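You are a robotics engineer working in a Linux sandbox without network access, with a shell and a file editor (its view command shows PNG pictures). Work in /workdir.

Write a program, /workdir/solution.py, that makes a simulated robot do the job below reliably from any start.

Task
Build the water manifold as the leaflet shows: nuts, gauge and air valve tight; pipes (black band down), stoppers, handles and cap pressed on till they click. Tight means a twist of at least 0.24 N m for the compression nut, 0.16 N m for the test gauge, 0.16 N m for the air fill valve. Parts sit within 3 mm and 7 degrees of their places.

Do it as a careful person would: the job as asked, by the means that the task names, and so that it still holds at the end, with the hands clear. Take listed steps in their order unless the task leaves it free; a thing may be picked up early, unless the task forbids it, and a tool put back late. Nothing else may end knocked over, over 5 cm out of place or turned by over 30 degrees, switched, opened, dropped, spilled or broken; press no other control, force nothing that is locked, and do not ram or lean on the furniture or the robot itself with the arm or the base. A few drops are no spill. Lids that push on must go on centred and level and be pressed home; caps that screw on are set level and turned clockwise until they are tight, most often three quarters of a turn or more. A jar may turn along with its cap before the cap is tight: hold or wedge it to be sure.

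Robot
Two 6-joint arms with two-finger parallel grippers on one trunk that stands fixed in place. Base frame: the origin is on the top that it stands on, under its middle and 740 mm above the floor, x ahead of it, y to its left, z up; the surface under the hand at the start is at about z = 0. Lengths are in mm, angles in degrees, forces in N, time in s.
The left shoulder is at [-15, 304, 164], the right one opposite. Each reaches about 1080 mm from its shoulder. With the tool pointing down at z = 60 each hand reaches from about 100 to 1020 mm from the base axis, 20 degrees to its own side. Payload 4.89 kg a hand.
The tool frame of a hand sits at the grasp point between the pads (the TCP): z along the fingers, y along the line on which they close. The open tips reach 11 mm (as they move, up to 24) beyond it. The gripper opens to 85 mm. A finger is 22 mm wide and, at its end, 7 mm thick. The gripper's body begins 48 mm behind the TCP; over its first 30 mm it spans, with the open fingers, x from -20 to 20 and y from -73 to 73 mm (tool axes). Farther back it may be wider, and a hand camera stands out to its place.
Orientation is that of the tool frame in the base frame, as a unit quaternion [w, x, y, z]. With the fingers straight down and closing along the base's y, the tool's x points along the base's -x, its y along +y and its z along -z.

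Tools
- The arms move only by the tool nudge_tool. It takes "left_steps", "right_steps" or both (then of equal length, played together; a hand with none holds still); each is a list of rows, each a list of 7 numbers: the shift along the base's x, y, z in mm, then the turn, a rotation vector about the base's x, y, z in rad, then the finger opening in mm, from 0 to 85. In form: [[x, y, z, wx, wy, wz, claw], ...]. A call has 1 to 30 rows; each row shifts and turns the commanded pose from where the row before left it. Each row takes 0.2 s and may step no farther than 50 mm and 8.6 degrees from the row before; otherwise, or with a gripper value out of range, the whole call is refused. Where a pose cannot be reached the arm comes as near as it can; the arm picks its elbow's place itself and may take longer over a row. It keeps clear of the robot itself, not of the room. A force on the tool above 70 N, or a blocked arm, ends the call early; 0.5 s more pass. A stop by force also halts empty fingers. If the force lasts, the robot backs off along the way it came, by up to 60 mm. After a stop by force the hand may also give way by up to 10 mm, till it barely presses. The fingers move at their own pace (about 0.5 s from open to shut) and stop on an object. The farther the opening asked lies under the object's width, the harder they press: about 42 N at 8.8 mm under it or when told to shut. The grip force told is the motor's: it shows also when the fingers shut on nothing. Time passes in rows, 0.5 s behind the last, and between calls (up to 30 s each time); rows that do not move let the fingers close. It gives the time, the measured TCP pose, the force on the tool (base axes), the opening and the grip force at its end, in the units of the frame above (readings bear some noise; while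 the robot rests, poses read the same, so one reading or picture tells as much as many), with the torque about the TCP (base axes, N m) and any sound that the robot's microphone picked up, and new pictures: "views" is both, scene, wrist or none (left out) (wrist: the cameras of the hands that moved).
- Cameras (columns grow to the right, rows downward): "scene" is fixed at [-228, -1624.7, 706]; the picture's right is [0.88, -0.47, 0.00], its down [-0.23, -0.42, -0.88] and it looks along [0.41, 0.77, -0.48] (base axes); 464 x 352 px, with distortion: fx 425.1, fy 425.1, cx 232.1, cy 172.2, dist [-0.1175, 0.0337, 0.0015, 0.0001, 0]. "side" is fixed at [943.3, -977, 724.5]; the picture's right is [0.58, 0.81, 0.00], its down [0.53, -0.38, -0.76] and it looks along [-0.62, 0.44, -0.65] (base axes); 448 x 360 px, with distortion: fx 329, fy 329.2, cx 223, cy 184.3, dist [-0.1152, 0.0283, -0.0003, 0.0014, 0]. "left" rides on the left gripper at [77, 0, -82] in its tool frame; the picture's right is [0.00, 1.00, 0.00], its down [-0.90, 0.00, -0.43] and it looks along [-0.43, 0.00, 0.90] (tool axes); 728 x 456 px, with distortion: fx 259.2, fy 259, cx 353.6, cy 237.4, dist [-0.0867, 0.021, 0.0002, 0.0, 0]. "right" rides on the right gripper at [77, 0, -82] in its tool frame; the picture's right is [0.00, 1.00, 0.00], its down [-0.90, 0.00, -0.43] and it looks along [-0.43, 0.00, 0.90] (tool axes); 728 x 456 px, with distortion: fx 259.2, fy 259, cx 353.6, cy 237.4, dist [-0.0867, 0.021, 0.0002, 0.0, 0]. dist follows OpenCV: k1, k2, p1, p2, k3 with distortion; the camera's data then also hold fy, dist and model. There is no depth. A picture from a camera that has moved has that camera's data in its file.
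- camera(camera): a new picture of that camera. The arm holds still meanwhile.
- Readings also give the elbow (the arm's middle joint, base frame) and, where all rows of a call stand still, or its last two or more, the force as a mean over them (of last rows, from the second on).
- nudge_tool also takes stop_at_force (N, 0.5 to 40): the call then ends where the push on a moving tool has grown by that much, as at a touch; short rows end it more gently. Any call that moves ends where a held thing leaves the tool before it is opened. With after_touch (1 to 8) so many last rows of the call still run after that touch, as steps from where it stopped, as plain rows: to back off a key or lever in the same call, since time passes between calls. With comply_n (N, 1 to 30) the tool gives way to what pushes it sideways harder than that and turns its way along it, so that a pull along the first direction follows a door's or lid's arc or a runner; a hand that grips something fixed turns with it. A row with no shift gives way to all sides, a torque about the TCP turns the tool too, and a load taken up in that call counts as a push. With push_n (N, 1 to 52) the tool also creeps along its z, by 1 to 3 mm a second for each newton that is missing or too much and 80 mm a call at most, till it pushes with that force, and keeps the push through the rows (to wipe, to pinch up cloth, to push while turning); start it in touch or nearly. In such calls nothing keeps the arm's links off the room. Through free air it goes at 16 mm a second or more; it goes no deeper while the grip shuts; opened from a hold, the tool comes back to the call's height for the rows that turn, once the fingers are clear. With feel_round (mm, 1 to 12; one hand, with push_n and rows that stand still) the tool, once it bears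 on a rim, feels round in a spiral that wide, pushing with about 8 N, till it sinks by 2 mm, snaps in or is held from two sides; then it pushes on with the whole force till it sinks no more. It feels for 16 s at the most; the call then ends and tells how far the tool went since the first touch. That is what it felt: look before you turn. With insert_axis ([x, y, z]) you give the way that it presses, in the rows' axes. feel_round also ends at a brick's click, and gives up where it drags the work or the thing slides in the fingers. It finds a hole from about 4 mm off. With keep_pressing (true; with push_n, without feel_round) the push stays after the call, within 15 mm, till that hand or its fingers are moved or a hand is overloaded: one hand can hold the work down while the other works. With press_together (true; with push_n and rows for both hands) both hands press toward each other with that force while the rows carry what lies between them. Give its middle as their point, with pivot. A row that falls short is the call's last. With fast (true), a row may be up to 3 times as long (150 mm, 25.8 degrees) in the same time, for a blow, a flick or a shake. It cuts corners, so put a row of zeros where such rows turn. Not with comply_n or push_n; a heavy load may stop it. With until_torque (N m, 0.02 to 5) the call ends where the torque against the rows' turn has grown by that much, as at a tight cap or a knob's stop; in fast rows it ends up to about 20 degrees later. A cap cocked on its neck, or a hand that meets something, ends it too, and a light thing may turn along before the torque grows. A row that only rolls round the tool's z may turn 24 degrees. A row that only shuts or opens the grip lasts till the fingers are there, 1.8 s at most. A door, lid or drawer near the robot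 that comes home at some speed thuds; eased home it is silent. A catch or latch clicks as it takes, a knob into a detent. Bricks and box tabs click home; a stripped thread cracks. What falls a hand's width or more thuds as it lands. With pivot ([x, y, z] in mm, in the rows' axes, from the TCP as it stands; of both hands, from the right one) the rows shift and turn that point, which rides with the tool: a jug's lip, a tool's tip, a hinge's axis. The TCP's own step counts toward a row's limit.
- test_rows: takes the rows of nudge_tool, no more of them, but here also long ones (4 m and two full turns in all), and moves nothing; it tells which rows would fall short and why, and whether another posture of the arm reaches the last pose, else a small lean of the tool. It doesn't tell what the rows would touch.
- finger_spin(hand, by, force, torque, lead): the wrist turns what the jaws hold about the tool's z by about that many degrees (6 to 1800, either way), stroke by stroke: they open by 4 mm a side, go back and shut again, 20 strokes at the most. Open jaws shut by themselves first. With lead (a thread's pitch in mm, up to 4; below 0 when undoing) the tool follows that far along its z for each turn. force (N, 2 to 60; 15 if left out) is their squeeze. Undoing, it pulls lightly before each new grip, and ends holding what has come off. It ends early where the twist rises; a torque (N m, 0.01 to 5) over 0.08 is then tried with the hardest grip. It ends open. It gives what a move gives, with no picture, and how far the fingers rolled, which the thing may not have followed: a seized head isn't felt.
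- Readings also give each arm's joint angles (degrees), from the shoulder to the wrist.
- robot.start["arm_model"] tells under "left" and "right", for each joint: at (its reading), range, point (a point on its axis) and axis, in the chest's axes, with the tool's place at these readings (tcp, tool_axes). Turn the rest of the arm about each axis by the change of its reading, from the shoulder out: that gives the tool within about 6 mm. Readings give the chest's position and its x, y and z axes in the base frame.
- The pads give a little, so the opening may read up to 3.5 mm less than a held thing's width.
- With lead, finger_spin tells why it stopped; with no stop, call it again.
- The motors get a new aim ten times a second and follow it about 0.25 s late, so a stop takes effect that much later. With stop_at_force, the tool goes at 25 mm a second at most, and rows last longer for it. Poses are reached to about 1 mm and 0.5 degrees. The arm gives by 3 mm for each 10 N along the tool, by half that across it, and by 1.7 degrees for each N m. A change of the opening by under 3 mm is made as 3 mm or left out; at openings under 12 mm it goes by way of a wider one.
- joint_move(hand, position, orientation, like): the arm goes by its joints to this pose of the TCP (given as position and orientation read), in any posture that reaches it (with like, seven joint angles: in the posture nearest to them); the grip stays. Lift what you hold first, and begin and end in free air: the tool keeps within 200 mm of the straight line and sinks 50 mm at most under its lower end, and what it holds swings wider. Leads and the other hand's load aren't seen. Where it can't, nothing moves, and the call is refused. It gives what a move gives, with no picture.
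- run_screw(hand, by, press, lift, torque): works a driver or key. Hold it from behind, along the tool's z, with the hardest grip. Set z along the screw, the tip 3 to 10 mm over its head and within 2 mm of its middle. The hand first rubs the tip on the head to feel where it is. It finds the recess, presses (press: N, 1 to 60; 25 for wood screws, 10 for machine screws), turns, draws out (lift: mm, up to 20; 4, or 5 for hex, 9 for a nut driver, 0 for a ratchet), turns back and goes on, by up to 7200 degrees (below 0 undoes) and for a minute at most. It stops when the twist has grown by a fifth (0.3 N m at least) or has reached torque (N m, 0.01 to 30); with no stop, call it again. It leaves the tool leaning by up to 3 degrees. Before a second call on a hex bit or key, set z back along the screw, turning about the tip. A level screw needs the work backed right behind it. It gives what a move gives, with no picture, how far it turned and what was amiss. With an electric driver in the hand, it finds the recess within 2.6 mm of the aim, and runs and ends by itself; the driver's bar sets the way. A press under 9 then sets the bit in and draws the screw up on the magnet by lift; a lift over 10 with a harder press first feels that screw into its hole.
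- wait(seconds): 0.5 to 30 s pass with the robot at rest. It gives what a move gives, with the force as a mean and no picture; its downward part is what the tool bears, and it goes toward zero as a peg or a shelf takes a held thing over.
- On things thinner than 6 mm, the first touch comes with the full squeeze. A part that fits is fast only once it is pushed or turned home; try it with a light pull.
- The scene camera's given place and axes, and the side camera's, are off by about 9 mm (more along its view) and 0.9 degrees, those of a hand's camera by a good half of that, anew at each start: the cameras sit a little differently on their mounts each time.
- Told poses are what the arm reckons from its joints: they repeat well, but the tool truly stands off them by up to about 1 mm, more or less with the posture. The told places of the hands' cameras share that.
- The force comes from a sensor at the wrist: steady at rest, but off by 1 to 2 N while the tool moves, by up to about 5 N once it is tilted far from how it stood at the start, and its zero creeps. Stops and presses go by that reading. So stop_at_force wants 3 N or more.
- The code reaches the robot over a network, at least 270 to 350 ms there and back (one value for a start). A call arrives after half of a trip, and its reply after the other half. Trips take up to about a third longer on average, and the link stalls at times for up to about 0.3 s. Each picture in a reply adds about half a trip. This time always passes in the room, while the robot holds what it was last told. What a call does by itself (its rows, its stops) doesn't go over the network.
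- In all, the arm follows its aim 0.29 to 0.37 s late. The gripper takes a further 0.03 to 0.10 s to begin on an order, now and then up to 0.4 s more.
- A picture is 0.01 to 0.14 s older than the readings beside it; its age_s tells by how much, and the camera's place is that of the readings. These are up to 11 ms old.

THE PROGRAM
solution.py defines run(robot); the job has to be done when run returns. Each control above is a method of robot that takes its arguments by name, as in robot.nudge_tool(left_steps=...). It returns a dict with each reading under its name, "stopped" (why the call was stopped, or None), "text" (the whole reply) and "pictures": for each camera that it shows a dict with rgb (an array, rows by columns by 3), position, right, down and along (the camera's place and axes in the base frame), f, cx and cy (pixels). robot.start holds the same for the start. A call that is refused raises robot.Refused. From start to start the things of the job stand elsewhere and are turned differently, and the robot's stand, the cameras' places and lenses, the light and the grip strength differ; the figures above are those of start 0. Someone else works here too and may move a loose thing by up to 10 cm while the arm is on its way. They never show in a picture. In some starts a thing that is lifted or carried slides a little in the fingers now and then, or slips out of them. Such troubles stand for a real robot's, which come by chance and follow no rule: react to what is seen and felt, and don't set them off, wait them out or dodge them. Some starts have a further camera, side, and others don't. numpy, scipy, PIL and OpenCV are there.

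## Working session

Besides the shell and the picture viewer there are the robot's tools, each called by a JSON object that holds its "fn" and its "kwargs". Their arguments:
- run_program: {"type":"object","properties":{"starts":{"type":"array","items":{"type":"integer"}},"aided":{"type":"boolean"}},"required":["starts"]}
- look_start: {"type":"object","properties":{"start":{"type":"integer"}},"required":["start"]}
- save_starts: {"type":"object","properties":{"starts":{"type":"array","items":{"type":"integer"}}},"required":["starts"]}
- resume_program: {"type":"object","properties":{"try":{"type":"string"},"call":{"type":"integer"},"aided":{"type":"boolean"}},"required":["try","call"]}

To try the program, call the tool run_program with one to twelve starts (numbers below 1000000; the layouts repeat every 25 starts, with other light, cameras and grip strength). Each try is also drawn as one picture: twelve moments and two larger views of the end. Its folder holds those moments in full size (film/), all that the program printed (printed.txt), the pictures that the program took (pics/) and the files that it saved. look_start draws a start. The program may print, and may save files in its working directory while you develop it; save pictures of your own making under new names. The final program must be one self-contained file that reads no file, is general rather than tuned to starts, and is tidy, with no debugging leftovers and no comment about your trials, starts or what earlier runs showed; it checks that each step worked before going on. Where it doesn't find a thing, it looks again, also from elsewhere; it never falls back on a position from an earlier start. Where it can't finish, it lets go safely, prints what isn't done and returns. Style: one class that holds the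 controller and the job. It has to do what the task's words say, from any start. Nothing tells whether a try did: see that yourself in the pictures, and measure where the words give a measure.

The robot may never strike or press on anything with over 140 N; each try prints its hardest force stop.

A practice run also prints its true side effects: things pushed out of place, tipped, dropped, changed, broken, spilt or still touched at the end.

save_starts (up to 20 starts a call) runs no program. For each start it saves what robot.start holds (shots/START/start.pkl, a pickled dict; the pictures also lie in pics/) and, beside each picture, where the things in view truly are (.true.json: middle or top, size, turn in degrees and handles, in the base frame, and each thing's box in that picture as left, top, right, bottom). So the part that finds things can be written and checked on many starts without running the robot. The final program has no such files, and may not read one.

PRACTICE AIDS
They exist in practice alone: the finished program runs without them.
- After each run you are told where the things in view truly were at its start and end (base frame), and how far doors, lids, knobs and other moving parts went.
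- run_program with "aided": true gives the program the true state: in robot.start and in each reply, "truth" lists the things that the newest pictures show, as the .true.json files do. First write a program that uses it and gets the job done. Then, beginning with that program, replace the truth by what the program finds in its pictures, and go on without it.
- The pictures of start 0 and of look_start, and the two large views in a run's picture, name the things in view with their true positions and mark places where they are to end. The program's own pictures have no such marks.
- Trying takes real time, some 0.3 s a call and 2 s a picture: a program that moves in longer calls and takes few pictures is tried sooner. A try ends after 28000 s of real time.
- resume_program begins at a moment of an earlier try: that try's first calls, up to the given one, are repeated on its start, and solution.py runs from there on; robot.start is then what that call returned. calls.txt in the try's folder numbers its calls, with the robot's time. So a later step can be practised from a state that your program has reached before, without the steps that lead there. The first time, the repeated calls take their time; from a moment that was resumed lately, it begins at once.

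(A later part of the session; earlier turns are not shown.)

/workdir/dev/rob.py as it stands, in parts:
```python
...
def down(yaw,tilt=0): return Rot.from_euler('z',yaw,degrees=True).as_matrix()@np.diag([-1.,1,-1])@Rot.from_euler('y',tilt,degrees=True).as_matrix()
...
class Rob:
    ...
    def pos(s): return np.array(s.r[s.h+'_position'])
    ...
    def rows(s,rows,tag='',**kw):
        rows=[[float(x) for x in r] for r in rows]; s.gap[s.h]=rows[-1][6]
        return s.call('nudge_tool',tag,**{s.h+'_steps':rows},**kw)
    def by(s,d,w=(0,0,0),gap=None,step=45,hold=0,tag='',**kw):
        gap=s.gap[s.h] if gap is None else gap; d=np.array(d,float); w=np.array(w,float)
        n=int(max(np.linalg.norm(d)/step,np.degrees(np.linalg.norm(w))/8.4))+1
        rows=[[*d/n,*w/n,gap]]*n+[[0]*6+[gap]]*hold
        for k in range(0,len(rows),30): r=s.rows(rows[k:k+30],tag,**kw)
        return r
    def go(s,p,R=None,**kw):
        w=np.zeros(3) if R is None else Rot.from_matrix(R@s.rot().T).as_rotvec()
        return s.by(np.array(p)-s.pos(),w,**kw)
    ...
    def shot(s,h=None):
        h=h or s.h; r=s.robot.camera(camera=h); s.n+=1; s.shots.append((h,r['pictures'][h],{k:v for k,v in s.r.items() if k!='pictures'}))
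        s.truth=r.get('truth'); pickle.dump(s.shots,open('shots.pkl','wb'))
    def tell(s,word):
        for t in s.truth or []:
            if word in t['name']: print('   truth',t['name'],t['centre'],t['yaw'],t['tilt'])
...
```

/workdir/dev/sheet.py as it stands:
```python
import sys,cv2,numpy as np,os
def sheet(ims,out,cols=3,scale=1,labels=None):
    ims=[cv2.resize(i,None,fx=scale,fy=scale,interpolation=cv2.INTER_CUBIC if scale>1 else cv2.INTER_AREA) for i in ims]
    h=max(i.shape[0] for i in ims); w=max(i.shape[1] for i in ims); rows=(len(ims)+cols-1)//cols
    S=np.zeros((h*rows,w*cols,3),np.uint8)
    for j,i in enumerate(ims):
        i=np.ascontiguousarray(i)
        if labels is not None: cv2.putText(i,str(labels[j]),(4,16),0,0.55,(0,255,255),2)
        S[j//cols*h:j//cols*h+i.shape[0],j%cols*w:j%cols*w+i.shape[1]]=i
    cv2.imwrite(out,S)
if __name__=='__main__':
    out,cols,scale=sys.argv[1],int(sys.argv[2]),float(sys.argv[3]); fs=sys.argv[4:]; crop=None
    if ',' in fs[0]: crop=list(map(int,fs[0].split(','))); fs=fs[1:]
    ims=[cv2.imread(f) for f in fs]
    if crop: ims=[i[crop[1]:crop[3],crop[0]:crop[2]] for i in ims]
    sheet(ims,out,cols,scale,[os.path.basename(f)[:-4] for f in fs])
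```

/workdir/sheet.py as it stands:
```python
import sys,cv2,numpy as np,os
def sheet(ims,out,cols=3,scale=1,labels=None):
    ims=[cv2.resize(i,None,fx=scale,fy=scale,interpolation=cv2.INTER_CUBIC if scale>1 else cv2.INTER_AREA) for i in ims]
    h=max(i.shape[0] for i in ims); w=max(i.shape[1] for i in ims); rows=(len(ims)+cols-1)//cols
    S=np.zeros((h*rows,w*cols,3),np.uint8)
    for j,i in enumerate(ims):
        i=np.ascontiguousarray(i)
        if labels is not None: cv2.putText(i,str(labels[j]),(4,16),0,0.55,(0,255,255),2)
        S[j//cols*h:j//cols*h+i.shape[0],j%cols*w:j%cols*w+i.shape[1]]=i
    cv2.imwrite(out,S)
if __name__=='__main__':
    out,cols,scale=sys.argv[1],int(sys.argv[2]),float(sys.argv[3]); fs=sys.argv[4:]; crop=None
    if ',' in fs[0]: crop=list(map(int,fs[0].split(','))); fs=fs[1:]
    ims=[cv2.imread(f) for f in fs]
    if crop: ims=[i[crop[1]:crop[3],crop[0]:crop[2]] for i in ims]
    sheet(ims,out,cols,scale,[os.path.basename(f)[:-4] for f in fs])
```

```bash
cd /workdir; cat $(ls -d runs/* | tail -1)/printed.txt
```

```text
1  2.1 [400.1, 499.4, 329.6] F [0.2, 0.0, -0.2] T [0.01, 0.02, 0.0] g 85.3 0.0 (3.6s) 
2  4.3 [379.4, -319.6, 249.5] F [0.4, 0.9, -0.2] T [-0.14, 0.06, 0.0] g 85.3 0.1 (4.4s) 
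3  5.6 [379.7, -319.5, 249.8] F [0.5, 1.1, -0.4] T [-0.15, 0.07, 0.01] g 85.3 0.2 (2.3s) 
4  6.8 [379.7, -319.5, 249.8] F [0.6, 1.2, -0.5] T [-0.17, 0.08, 0.01] g 85.3 0.0 (2.9s) 
5  8.6 [379.7, -320.1, 100.5] F [0.4, 0.9, 0.2] T [-0.11, 0.05, 0.02] g 85.3 0.0 (3.1s) 
6  9.8 [379.8, -320.1, 100.6] F [0.1, 0.6, 0.3] T [-0.08, 0.02, 0.02] g 85.3 0.0 (2.8s) 
7  11.1 [380.2, -319.2, 99.9] F [0.4, 0.2, 0.3] T [-0.03, 0.05, 0.02] g 85.3 0.1 (3.1s) 
8  12.3 [381.1, -319.9, 99.9] F [0.4, 0.3, 0.0] T [-0.05, 0.05, 0.01] g 85.3 0.0 (3.7s) 
9  14.1 [381.1, -319.9, 99.9] F [0.5, 0.3, 0.0] T [-0.04, 0.07, 0.02] g 85.3 0.1 (4.3s) 
10  15.6 [378.9, -259.6, 60.4] F [0.7, -0.2, 0.1] T [0.03, 0.09, 0.02] g 85.3 0.1 (3.4s) 
11 grip 16.8 [379.0, -259.9, 60.4] F [0.1, -0.2, 0.0] T [0.04, 0.02, 0.02] g 85.3 0.0 (2.9s) 
13 grip 18.8 [378.9, -259.9, 60.4] F [0.4, -0.1, -0.1] T [0.02, 0.06, 0.03] g 60.1 0.0 (3.5s) 
15 grip 20.7 [378.9, -259.9, 60.3] F [0.2, -0.1, 0.0] T [0.02, 0.03, 0.02] g 40.0 0.0 (2.4s) 
17 grip 22.6 [378.9, -259.9, 60.3] F [0.2, -0.1, -0.1] T [0.02, 0.04, 0.02] g 20.2 0.1 (2.9s) 
19 grip 24.5 [378.9, -259.9, 60.3] F [0.2, -0.3, 0.0] T [0.04, 0.03, 0.02] g 0.0 56.5 (2.9s) 
21 touch table 29.1 [379.9, -259.7, 24.0] F [1.0, 0.2, 0.8] T [0.0, 0.07, 0.02] g 0.0 56.0 (8.4s) stopped in row 16 (right hand): the force on the tool changed by as much as was asked; the commanded pose now lies on the row's line, as far along as the tool got
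22  30.7 [379.8, -259.7, 24.1] F [0.4, 0.0, 0.2] T [0.01, 0.05, 0.01] g 0.0 56.4 (4.6s) 
23  31.9 [380.0, -259.6, 24.8] F [0.7, 0.2, -0.3] T [-0.03, 0.09, 0.01] g 0.0 56.1 (3.3s) 
24  33.1 [380.0, -259.6, 25.9] F [0.4, 0.3, -0.1] T [-0.04, 0.05, 0.01] g 0.0 56.0 (3.1s) 
25  34.4 [379.7, -259.6, 26.7] F [0.8, 0.0, 0.0] T [-0.01, 0.11, 0.01] g 0.0 55.9 (3.1s) 
26  36.2 [379.8, -260.5, 199.8] F [0.2, -0.3, -0.3] T [0.03, 0.02, -0.01] g 40.0 0.1 (5.0s) 
27  40.1 [477.7, 170.6, 200.6] F [0.6, -0.2, -0.5] T [0.01, 0.05, 0.01] g 40.0 0.1 (7.3s) 
28  42.4 [476.7, 171.3, 129.6] F [0.0, 0.1, -0.1] T [-0.02, 0.0, 0.01] g 40.0 0.1 (4.9s) 
30  44.1 [476.6, 170.9, 84.3] F [0.3, 0.3, -0.5] T [-0.06, 0.05, 0.02] g 40.0 0.1 (2.7s) 
31 grip 45.5 [476.5, 170.9, 84.3] F [-0.1, -0.3, 0.2] T [0.03, 0.01, 0.0] g 15.1 74.2 (3.8s) 
33 pull 47.9 [476.5, 170.4, 94.8] F [-0.1, -0.1, -0.4] T [0.02, -0.02, 0.01] g 15.1 74.2 (9.2s) 
34  49.5 [476.3, 170.6, 194.3] F [-0.5, -0.6, -0.4] T [0.09, -0.09, -0.02] g 15.1 73.9 (7.4s) 
   truth white pex pipe [477.0, 171.0, 163.0] -85.0 0
36  52.2 [289.5, 10.1, 200.0] F [0.6, -0.2, -0.7] T [0.02, 0.09, 0.02] g 15.1 74.2 (8.4s) 
37  53.9 [290.2, 9.9, 166.0] F [-0.1, -0.1, -0.1] T [0.01, 0.0, 0.02] g 15.1 73.9 (6.0s) 
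   truth white pex pipe [291.0, 10.0, 135.0] -85.0 0
39  55.7 [294.3, 9.3, 166.1] F [0.1, 0.3, -1.0] T [-0.06, 0.01, 0.02] g 15.1 73.5 (4.5s) 
40 try 4 0 57.7 [294.3, 9.0, 160.8] F [0.9, 0.0, 0.4] T [-0.03, 0.09, 0.01] g 15.1 73.8 (8.9s) stopped in row 6 (right hand): the force on the tool changed by as much as was asked; the commanded pose now lies on the row's line, as far along as the tool got
41  58.9 [294.3, 8.9, 165.3] F [0.2, 0.2, -0.5] T [-0.05, 0.02, 0.01] g 15.1 73.3 (6.1s) 
42  60.1 [292.4, 9.7, 166.4] F [0.7, 0.6, -0.2] T [-0.09, 0.1, -0.02] g 15.1 73.9 (4.7s) 
43 try 2.5 0 62.2 [292.5, 9.8, 160.5] F [-0.4, 1.0, 0.5] T [-0.18, -0.04, 0.0] g 15.1 73.4 (6.8s) stopped in row 6 (right hand): the force on the tool changed by as much as was asked; the commanded pose now lies on the row's line, as far along as the tool got
44  63.4 [292.4, 10.1, 166.0] F [-0.2, 0.5, -0.5] T [-0.07, -0.05, 0.0] g 15.1 74.0 (3.6s) 
45  64.6 [291.5, 9.2, 166.1] F [0.3, 0.5, -0.4] T [-0.06, 0.03, 0.0] g 15.1 73.3 (4.4s) 
46 try 1.5 0 66.6 [291.3, 9.2, 159.6] F [-0.9, -0.3, -0.3] T [-0.01, 0.07, 0.01] g 15.1 73.0 (7.1s) stopped in row 6 (right hand): the force on the tool changed by as much as was asked; the commanded pose now lies on the row's line, as far along as the tool got
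47  67.8 [291.4, 9.4, 166.2] F [-0.2, 0.5, -0.1] T [-0.07, -0.04, -0.01] g 15.1 73.7 (5.7s) 
48  69.0 [290.5, 11.9, 166.1] F [0.1, 0.1, -0.5] T [-0.01, 0.01, 0.02] g 15.1 73.7 (4.6s) 
49 try 0 2.5 71.2 [290.2, 11.9, 159.4] F [-0.1, -0.2, -0.6] T [-0.06, 0.06, 0.0] g 15.1 73.8 (6.6s) stopped in row 7 (right hand): the force on the tool changed by as much as was asked; the commanded pose now lies on the row's line, as far along as the tool got
50  72.4 [290.3, 11.9, 166.5] F [0.0, 0.6, -0.4] T [-0.07, 0.0, -0.01] g 15.1 73.7 (3.3s) 
51  73.6 [289.8, 10.9, 165.2] F [-0.1, 0.4, 0.1] T [-0.06, -0.02, 0.01] g 15.1 73.7 (3.0s) 
52 try 0 1.5 75.6 [289.7, 10.7, 158.6] F [-0.4, 0.1, 0.2] T [-0.08, 0.0, 0.01] g 15.1 73.3 (5.3s) stopped in row 6 (right hand): the force on the tool changed by as much as was asked; the commanded pose now lies on the row's line, as far along as the tool got
53  76.9 [289.8, 10.6, 166.4] F [-0.7, 0.6, -1.0] T [-0.08, -0.11, -0.01] g 15.1 74.0 (3.8s) 
54  78.1 [289.4, 9.9, 166.3] F [-0.2, -0.1, -0.6] T [0.01, -0.02, 0.0] g 15.1 73.9 (2.9s) 
55 try 0 0 80.8 [290.0, 9.8, 150.5] F [-0.2, 0.2, 0.0] T [-0.06, 0.05, 0.02] g 15.1 73.2 (6.9s) 
56  82.0 [290.0, 9.7, 166.3] F [0.2, 0.5, -1.0] T [-0.08, 0.04, 0.0] g 15.1 74.0 (4.1s) 
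57 in 85.4 [289.9, 10.0, 145.7] F [0.4, 0.5, 1.0] T [-0.04, 0.05, 0.01] g 15.1 74.3 (10.3s) stopped in row 13 (right hand): the force on the tool changed by as much as was asked; the commanded pose now lies on the row's line, as far along as the tool got
   truth white pex pipe [291.0, 10.0, 114.0] -86.0 1
59 press 87.6 [290.0, 10.2, 145.7] F [-0.1, -0.1, 5.1] T [-0.07, 0.12, 0.01] g 15.1 73.9 (6.1s) 
60 press 89.2 [290.0, 10.4, 145.6] F [-1.5, -1.0, 10.6] T [-0.13, 0.13, 0.02] g 15.1 73.3 (5.3s) 
61 press 90.8 [289.9, 10.2, 145.6] F [-0.9, -0.3, 14.9] T [-0.08, 0.17, 0.02] g 15.1 73.8 (5.0s) 
62 press 92.4 [290.3, 10.6, 145.5] F [-2.8, -2.6, 20.5] T [-0.23, 0.27, 0.02] g 15.1 74.0 (5.0s) 
63 press 94.0 [290.2, 10.5, 145.5] F [-2.6, -2.1, 25.2] T [-0.19, 0.27, 0.02] g 15.1 73.3 (5.4s) 
64 press 95.6 [290.3, 10.5, 145.5] F [-3.3, -2.3, 30.3] T [-0.24, 0.27, 0.02] g 15.1 73.8 (5.5s) 
65 press 97.2 [290.4, 10.6, 145.4] F [-3.8, -3.2, 34.9] T [-0.26, 0.34, 0.02] g 15.1 73.5 (5.4s) 
66 press 98.8 [290.7, 10.7, 145.2] F [-4.1, -3.9, 39.9] T [-0.32, 0.38, 0.03] g 15.1 73.9 (5.4s) 
   truth white pex pipe [291.0, 11.0, 114.0] -87.0 1
68 grip 101.6 [290.7, 10.6, 145.6] F [0.7, -0.1, 0.5] T [0.02, 0.1, 0.01] g 31.0 0.1 (7.2s) 
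69 palm 104.2 [290.7, 10.3, 111.0] F [0.4, 0.0, 1.1] T [0.02, 0.06, 0.02] g 31.0 0.1 (5.5s) stopped in row 9 (right hand): the force on the tool changed by as much as was asked; the commanded pose now lies on the row's line, as far along as the tool got
71  106.3 [290.3, 9.6, 211.1] F [-0.2, 0.1, -0.6] T [-0.02, -0.04, 0.01] g 31.0 0.0 (3.8s) 
   truth white pex pipe [290.0, 10.0, 114.0] -87.0 0
```

```bash
cd /workdir; P=runs/004_start1/pics; ls $P/*right.png; python3 sheet.py tmp/a.png 3 1.7 170,150,540,456 $(ls $P/*right.png | tail -n +2 | sed -n '1p;3p;5p;6p;7p;9p;10p;12p;13p')
```

```text
runs/004_start1/pics/000_right.png
runs/004_start1/pics/015_right.png
runs/004_start1/pics/017_right.png
runs/004_start1/pics/019_right.png
runs/004_start1/pics/022_right.png
runs/004_start1/pics/024_right.png
runs/004_start1/pics/036_right.png
runs/004_start1/pics/040_right.png
runs/004_start1/pics/043_right.png
runs/004_start1/pics/047_right.png
runs/004_start1/pics/072_right.png
runs/004_start1/pics/084_right.png
runs/004_start1/pics/088_right.png
runs/004_start1/pics/090_right.png
```

View /workdir/tmp/a.png

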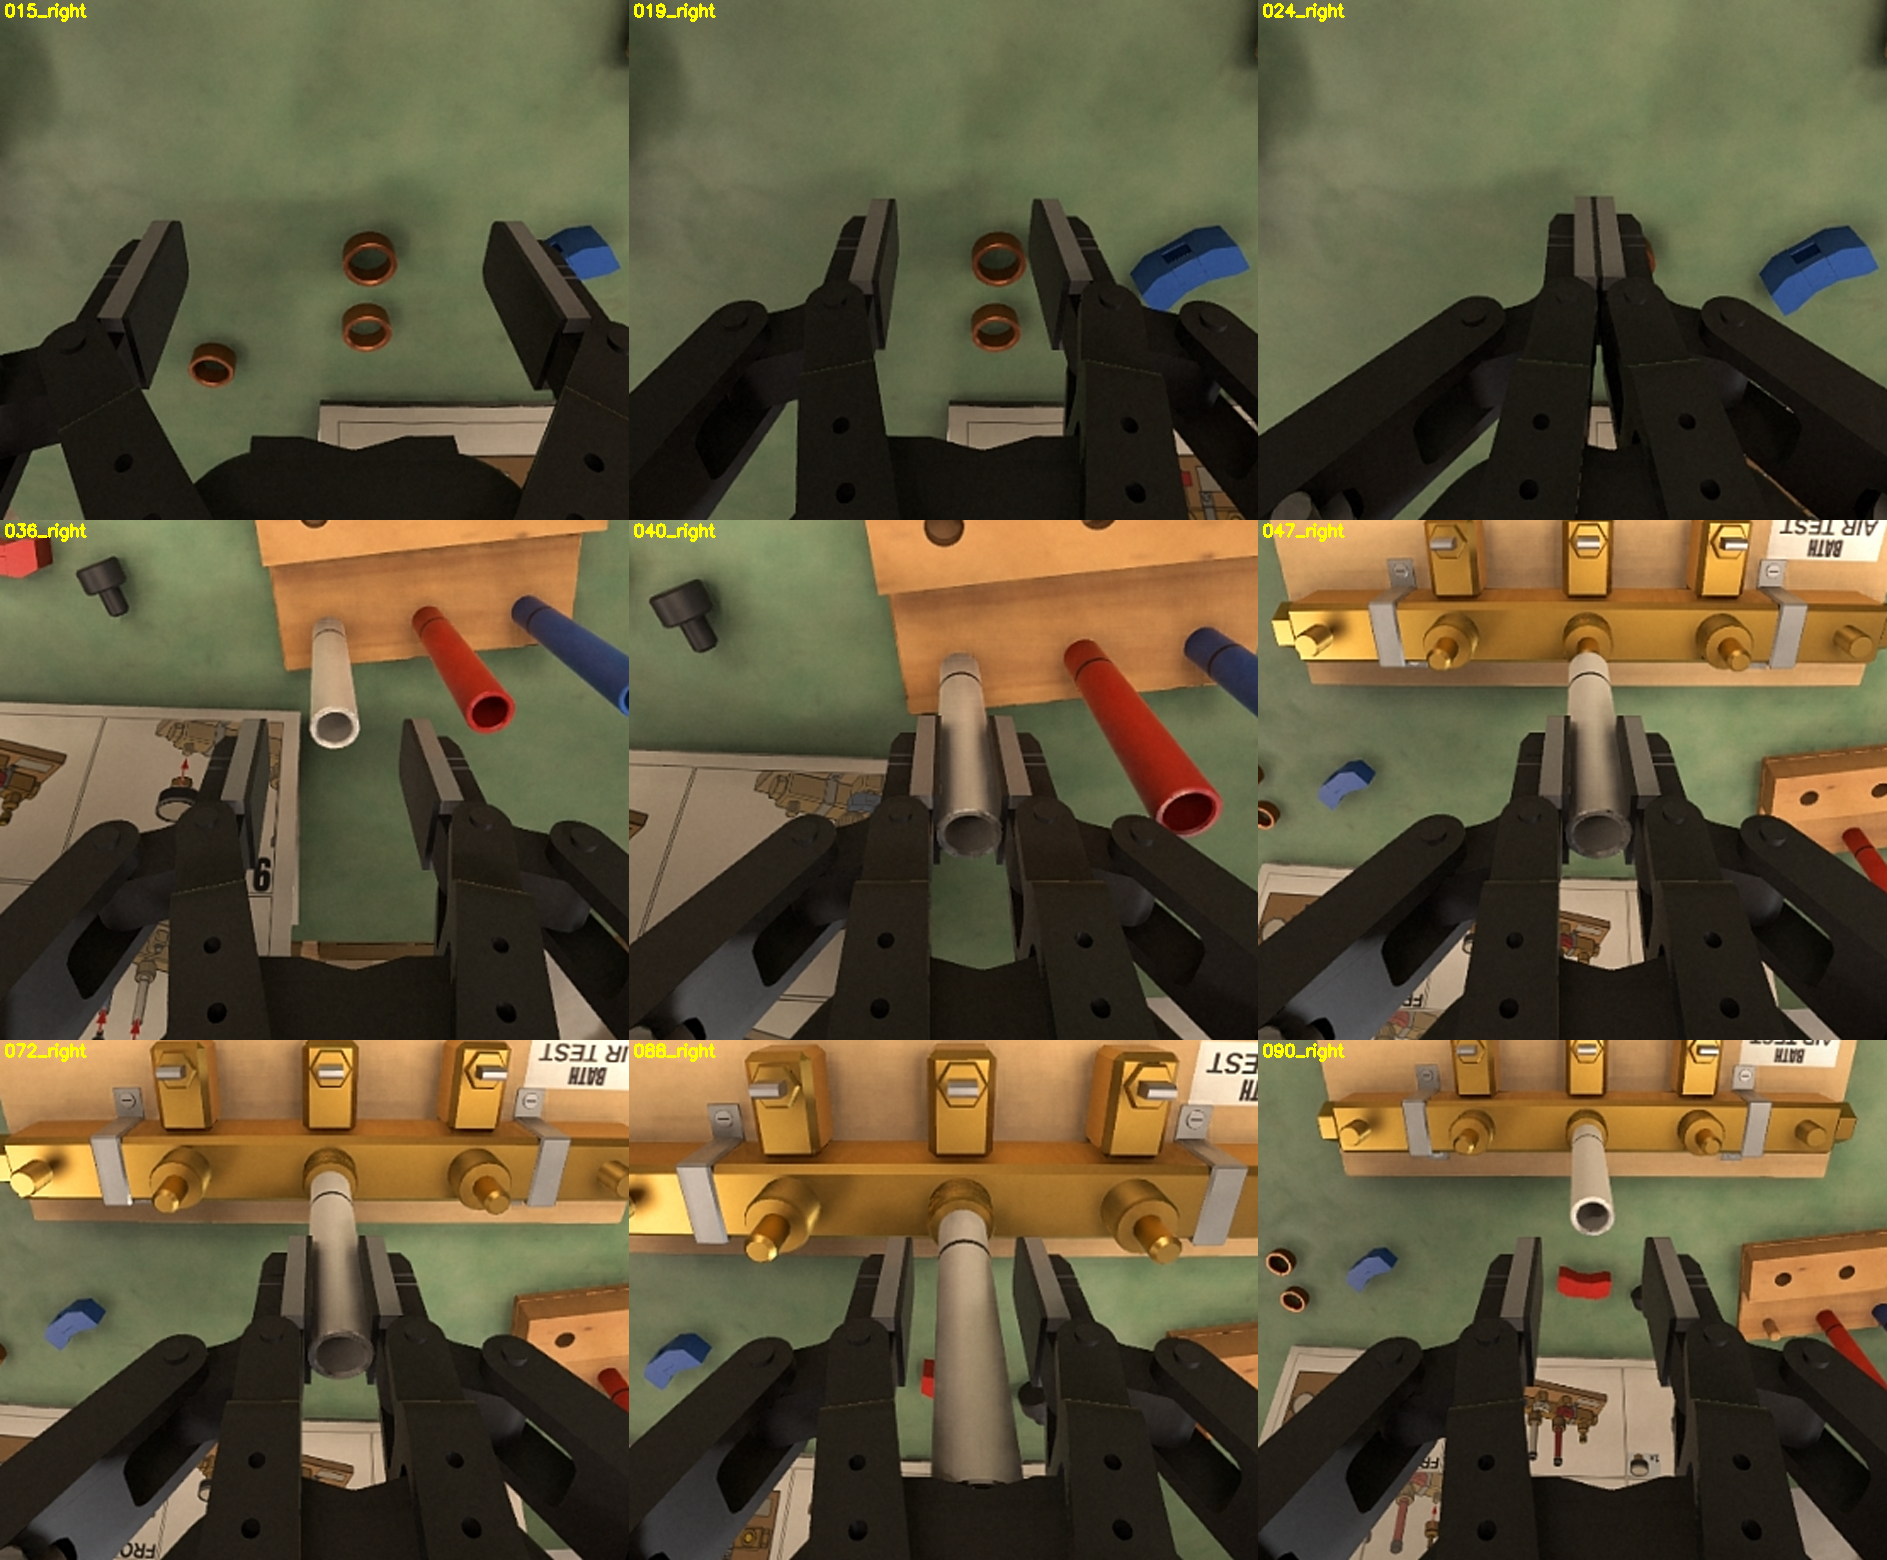

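```bash
cd /workdir; sed -n '55,60p;64,68p' runs/004_start1/calls.txt; cat > solution.py <<'E'
import sys; sys.path.insert(0,'/workdir/dev')
from rob import *
def run(robot):
    b=Rob(robot,'right')
    print(robot.start['text']); print(list(robot.start))
    r=b.rows([[0]*6+[0]]*10,push_n=52,tag='push52'); print(r['text'],list(r))
    b.shot(); b.tell('white pex')
    r=b.by([0,0,-26],step=3,hold=2,tag='press'); print(r['text'])
    b.shot(); b.tell('white pex')
E
```

```text
55 80.8 s nudge_tool
56 82.0 s nudge_tool
57 85.4 s nudge_tool
58 85.8 s camera
59 87.6 s nudge_tool
60 89.2 s nudge_tool
64 95.6 s nudge_tool
65 97.2 s nudge_tool
66 98.8 s nudge_tool
67 99.1 s camera
68 101.6 s nudge_tool
```

{"fn": "resume_program", "kwargs": {"try": "004_start1", "call": 58, "aided": true}}

```text
start 1: the program ran to its end; ended at 93 s after 4 calls; force stops 0; side effects: pm pipe1 is still touched; picture: runs/005_start1/film.png
truly, at the start (base frame, mm): water manifold middle [278.0, 10.0, 42.0], turned -90.0 degrees; compression ring middle [486.0, -316.0, 5.0], turned -98.0 degrees; compression ring middle [420.0, -244.0, 5.0], turned -83.0 degrees; compression ring middle [459.0, -243.0, 5.0], turned 112.0 degrees; red pex pipe middle [471.0, 221.0, 53.0], turned -83.0 degrees; compression nut middle [130.0, -91.0, 11.0], turned -138.0 degrees; pipe stopper middle [160.0, 71.0, 11.0], turned 48.0 degrees; red valve handle middle [436.0, 11.0, 7.0], turned -97.0 degrees; white pex pipe middle [477.0, 171.0, 53.0], turned -83.0 degrees; compression nut middle [86.0, -153.0, 11.0], turned 15.0 degrees; pipe stopper middle [136.0, 276.0, 11.0], turned 22.0 degrees; white valve handle middle [128.0, -12.0, 7.0], turned 59.0 degrees; blue pex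 pipe middle [466.0, 271.0, 53.0], turned -83.0 degrees; compression nut middle [227.0, -336.0, 11.0], turned -5.0 degrees; pipe stopper middle [454.0, 63.0, 11.0], turned 17.0 degrees; blue valve handle middle [423.0, -166.0, 7.0], turned 127.0 degrees
truly, at the end (base frame, mm): water manifold middle [278.0, 10.0, 42.0], turned -90.0 degrees; compression ring middle [486.0, -316.0, 5.0], turned -98.0 degrees; compression ring middle [420.0, -244.0, 5.0], turned -83.0 degrees; compression ring middle [459.0, -243.0, 5.0], turned 112.0 degrees; red pex pipe middle [472.0, 221.0, 53.0], turned -83.0 degrees; compression nut middle [130.0, -91.0, 11.0], turned -138.0 degrees; pipe stopper middle [160.0, 71.0, 11.0], turned 48.0 degrees; red valve handle middle [436.0, 11.0, 7.0], turned -97.0 degrees; white pex pipe middle [290.0, 10.0, 113.0], turned -90.0 degrees; compression nut middle [86.0, -153.0, 11.0], turned 15.0 degrees; pipe stopper middle [136.0, 276.0, 11.0], turned 22.0 degrees; white valve handle middle [128.0, -12.0, 7.0], turned 59.0 degrees; blue pex pipe middle [466.0, 271.0, 53.0], turned -83.0 degrees; compression nut middle [227.0, -336.0, 11.0], turned -5.0 degrees; pipe stopper middle [454.0, 63.0, 11.0], turned 17.0 degrees; blue valve handle middle [423.0, -166.0, 7.0], turned 127.0 degrees
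 144.4] F [-10.4, -5.5, 50.2] T [-0.35, 0.2, 0.06] g 15.1 73.7 (15.3s) heard: snap
clock: 89.0
left_position: [400.3, 499.4, 329.8]
left_orientation: [0.001, -0.001, 1.0, 0.0]
left_contact_force: [0.6, -0.2, 0.2]
left_mean force: [0.43, -0.12, 0.1]
left_torque: [0.03, 0.07, -0.01]
left_finger_gap: 85.3
left_gripper_force: 0.0
left_joint angles: [-35.7, -23.4, 0.0, 110.8, 87.5, 90.0, -35.6]
left_elbow: [-73.1, 315.9, 553.9]
right_position: [289.7, 10.3, 144.4]
right_orientation: [0.002, -0.001, 1.0, -0.001]
right_contact_force: [-10.4, -5.5, 50.2]
right_mean force: [-7.83, -6.01, 41.71]
right_torque: [-0.35, 0.2, 0.06]
right_finger_gap: 15.1
right_gripper_force: 73.7
right_joint angles: [46.0, 4.4, 0.0, 116.5, 121.0, 90.2, 45.9]
right_elbow: [78.1, -392.0, 588.1]
right joints allow a turn about the tool's z of: [130.0, -220.0]
chest position: [-0.1, 0.0, 164.1]
chest axes: [[1.0, 0.0, 0.0005], [0.0, 1.0, 0.0], [-0.0005, 0.0, 1.0]]
heard: snap ['stopped', 'text', 'clock', 'left_position', 'left_orientation', 'left_contact_force', 'left_mean force', 'left_torque', 'left_finger_gap', 'left_gripper_force', 'left_joint angles', 'left_elbow', 'right_position', 'right_orientation', 'right_contact_force', 'right_mean force', 'right_torque', 'right_finger_gap', 'right_gripper_force', 'right_joint angles', 'right_elbow', "right joints allow a turn about the tool's z of", 'chest position', 'chest axes', 'heard', 'truth', 'pictures']
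   truth white pex pipe [291.0, 10.0, 113.0] -87.0 1
3 press 92.7 [292.1, 10.1, 116.9] F [-2.2, -9.4, 48.1] T [-0.3, 0.2, 0.04] g 14.8 73.8 (13.8s) 
clock: 92.7
left_position: [400.3, 499.4, 329.8]
left_orientation: [0.001, -0.001, 1.0, 0.0]
left_contact_force: [0.4, -0.2, 0.4]
left_mean force: [0.47, -0.2, 0.07]
left_torque: [0.04, 0.06, 0.0]
left_finger_gap: 85.3
left_gripper_force: 0.0
left_joint angles: [-35.7, -23.4, 0.0, 110.8, 87.5, 90.0, -35.6]
left_elbow: [-73.1, 315.9, 553.9]
right_position: [292.1, 10.1, 116.9]
right_orientation: [0.003, 0.0, 1.0, -0.002]
right_contact_force: [-2.2, -9.4, 48.1]
right_mean force: [-2.0, -9.31, 47.52]
right_torque: [-0.3, 0.2, 0.04]
right_finger_gap: 14.8
right_gripper_force: 73.8
right_joint angles: [45.9, 6.9, 0.0, 118.6, 125.5, 90.4, 45.9]
right_elbow: [90.1, -378.9, 586.0]
right joints allow a turn about the tool's z of: [130.0, -220.0]
chest position: [-0.1, 0.0, 164.1]
chest axes: [[1.0, 0.0, 0.0005], [0.0, 1.0, 0.0], [-0.0005, 0.0, 1.0]]
   truth white pex pipe [290.0, 10.0, 113.0] -90.0 0
```

```bash
cd /workdir; cat $(ls -d runs/* | tail -1)/printed.txt | grep -v -E '^(left|chest)'
```

```text
taken
['stopped', 'text', 'clock', 'left_position', 'left_orientation', 'left_contact_force', 'left_torque', 'left_finger_gap', 'left_gripper_force', 'left_joint angles', 'left_elbow', 'right_position', 'right_orientation', 'right_contact_force', 'right_torque', 'right_finger_gap', 'right_gripper_force', 'right_joint angles', 'right_elbow', 'chest position', 'chest axes', 'taken', 'truth', 'pictures', 'arm_model']
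1 push52 89.0 [289.7, 10.3, 144.4] F [-10.4, -5.5, 50.2] T [-0.35, 0.2, 0.06] g 15.1 73.7 (15.3s) heard: snap
clock: 89.0
right_position: [289.7, 10.3, 144.4]
right_orientation: [0.002, -0.001, 1.0, -0.001]
right_contact_force: [-10.4, -5.5, 50.2]
right_mean force: [-7.83, -6.01, 41.71]
right_torque: [-0.35, 0.2, 0.06]
right_finger_gap: 15.1
right_gripper_force: 73.7
right_joint angles: [46.0, 4.4, 0.0, 116.5, 121.0, 90.2, 45.9]
right_elbow: [78.1, -392.0, 588.1]
right joints allow a turn about the tool's z of: [130.0, -220.0]
heard: snap ['stopped', 'text', 'clock', 'left_position', 'left_orientation', 'left_contact_force', 'left_mean force', 'left_torque', 'left_finger_gap', 'left_gripper_force', 'left_joint angles', 'left_elbow', 'right_position', 'right_orientation', 'right_contact_force', 'right_mean force', 'right_torque', 'right_finger_gap', 'right_gripper_force', 'right_joint angles', 'right_elbow', "right joints allow a turn about the tool's z of", 'chest position', 'chest axes', 'heard', 'truth', 'pictures']
   truth white pex pipe [291.0, 10.0, 113.0] -87.0 1
3 press 92.7 [292.1, 10.1, 116.9] F [-2.2, -9.4, 48.1] T [-0.3, 0.2, 0.04] g 14.8 73.8 (13.8s) 
clock: 92.7
right_position: [292.1, 10.1, 116.9]
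right_orientation: [0.003, 0.0, 1.0, -0.002]
right_contact_force: [-2.2, -9.4, 48.1]
right_mean force: [-2.0, -9.31, 47.52]
right_torque: [-0.3, 0.2, 0.04]
right_finger_gap: 14.8
right_gripper_force: 73.8
right_joint angles: [45.9, 6.9, 0.0, 118.6, 125.5, 90.4, 45.9]
right_elbow: [90.1, -378.9, 586.0]
right joints allow a turn about the tool's z of: [130.0, -220.0]
   truth white pex pipe [290.0, 10.0, 113.0] -90.0 0
```

```bash
cd /workdir; cat > solution.py <<'E'
import sys; sys.path.insert(0,'/workdir/dev')
from rob import *
def run(robot):
    print('t0',time.time())
    b=Rob(robot,'left'); b.by([0,0,400-b.pos()[2]]); b.go([380,300,400],down(0,10)); b.shot()
    b.h='right'; b.by([0,0,400-b.pos()[2]]); b.go([380,-300,400],down(0,10)); b.shot()
    b.go([330,-750,280]); b.shot(); b.go([360,-430,280]); b.shot(); b.go([330,-150,280]); b.shot()
    b.go([400,-430,350])
    b.h='left'; b.go([330,60,280]); b.shot(); b.go([360,330,280]); b.shot()
    if abs(robot.start['right_position'][0]-542.1)<1:
        b.go([380,250,340],down(0)); b.go([380,130,330],down(-90,-55))
        b.h='right'
        for yaw,g in ((0,85),(0,31),(45,31),(90,31),(90,85),(90,0),(90,39),(135,31),(-45,31),(-90,31)):
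            b.go([380,-40,250],down(yaw),gap=g,hold=2); b.shot('left')
    print('t1',time.time())
E
```

```text
(no output)
```

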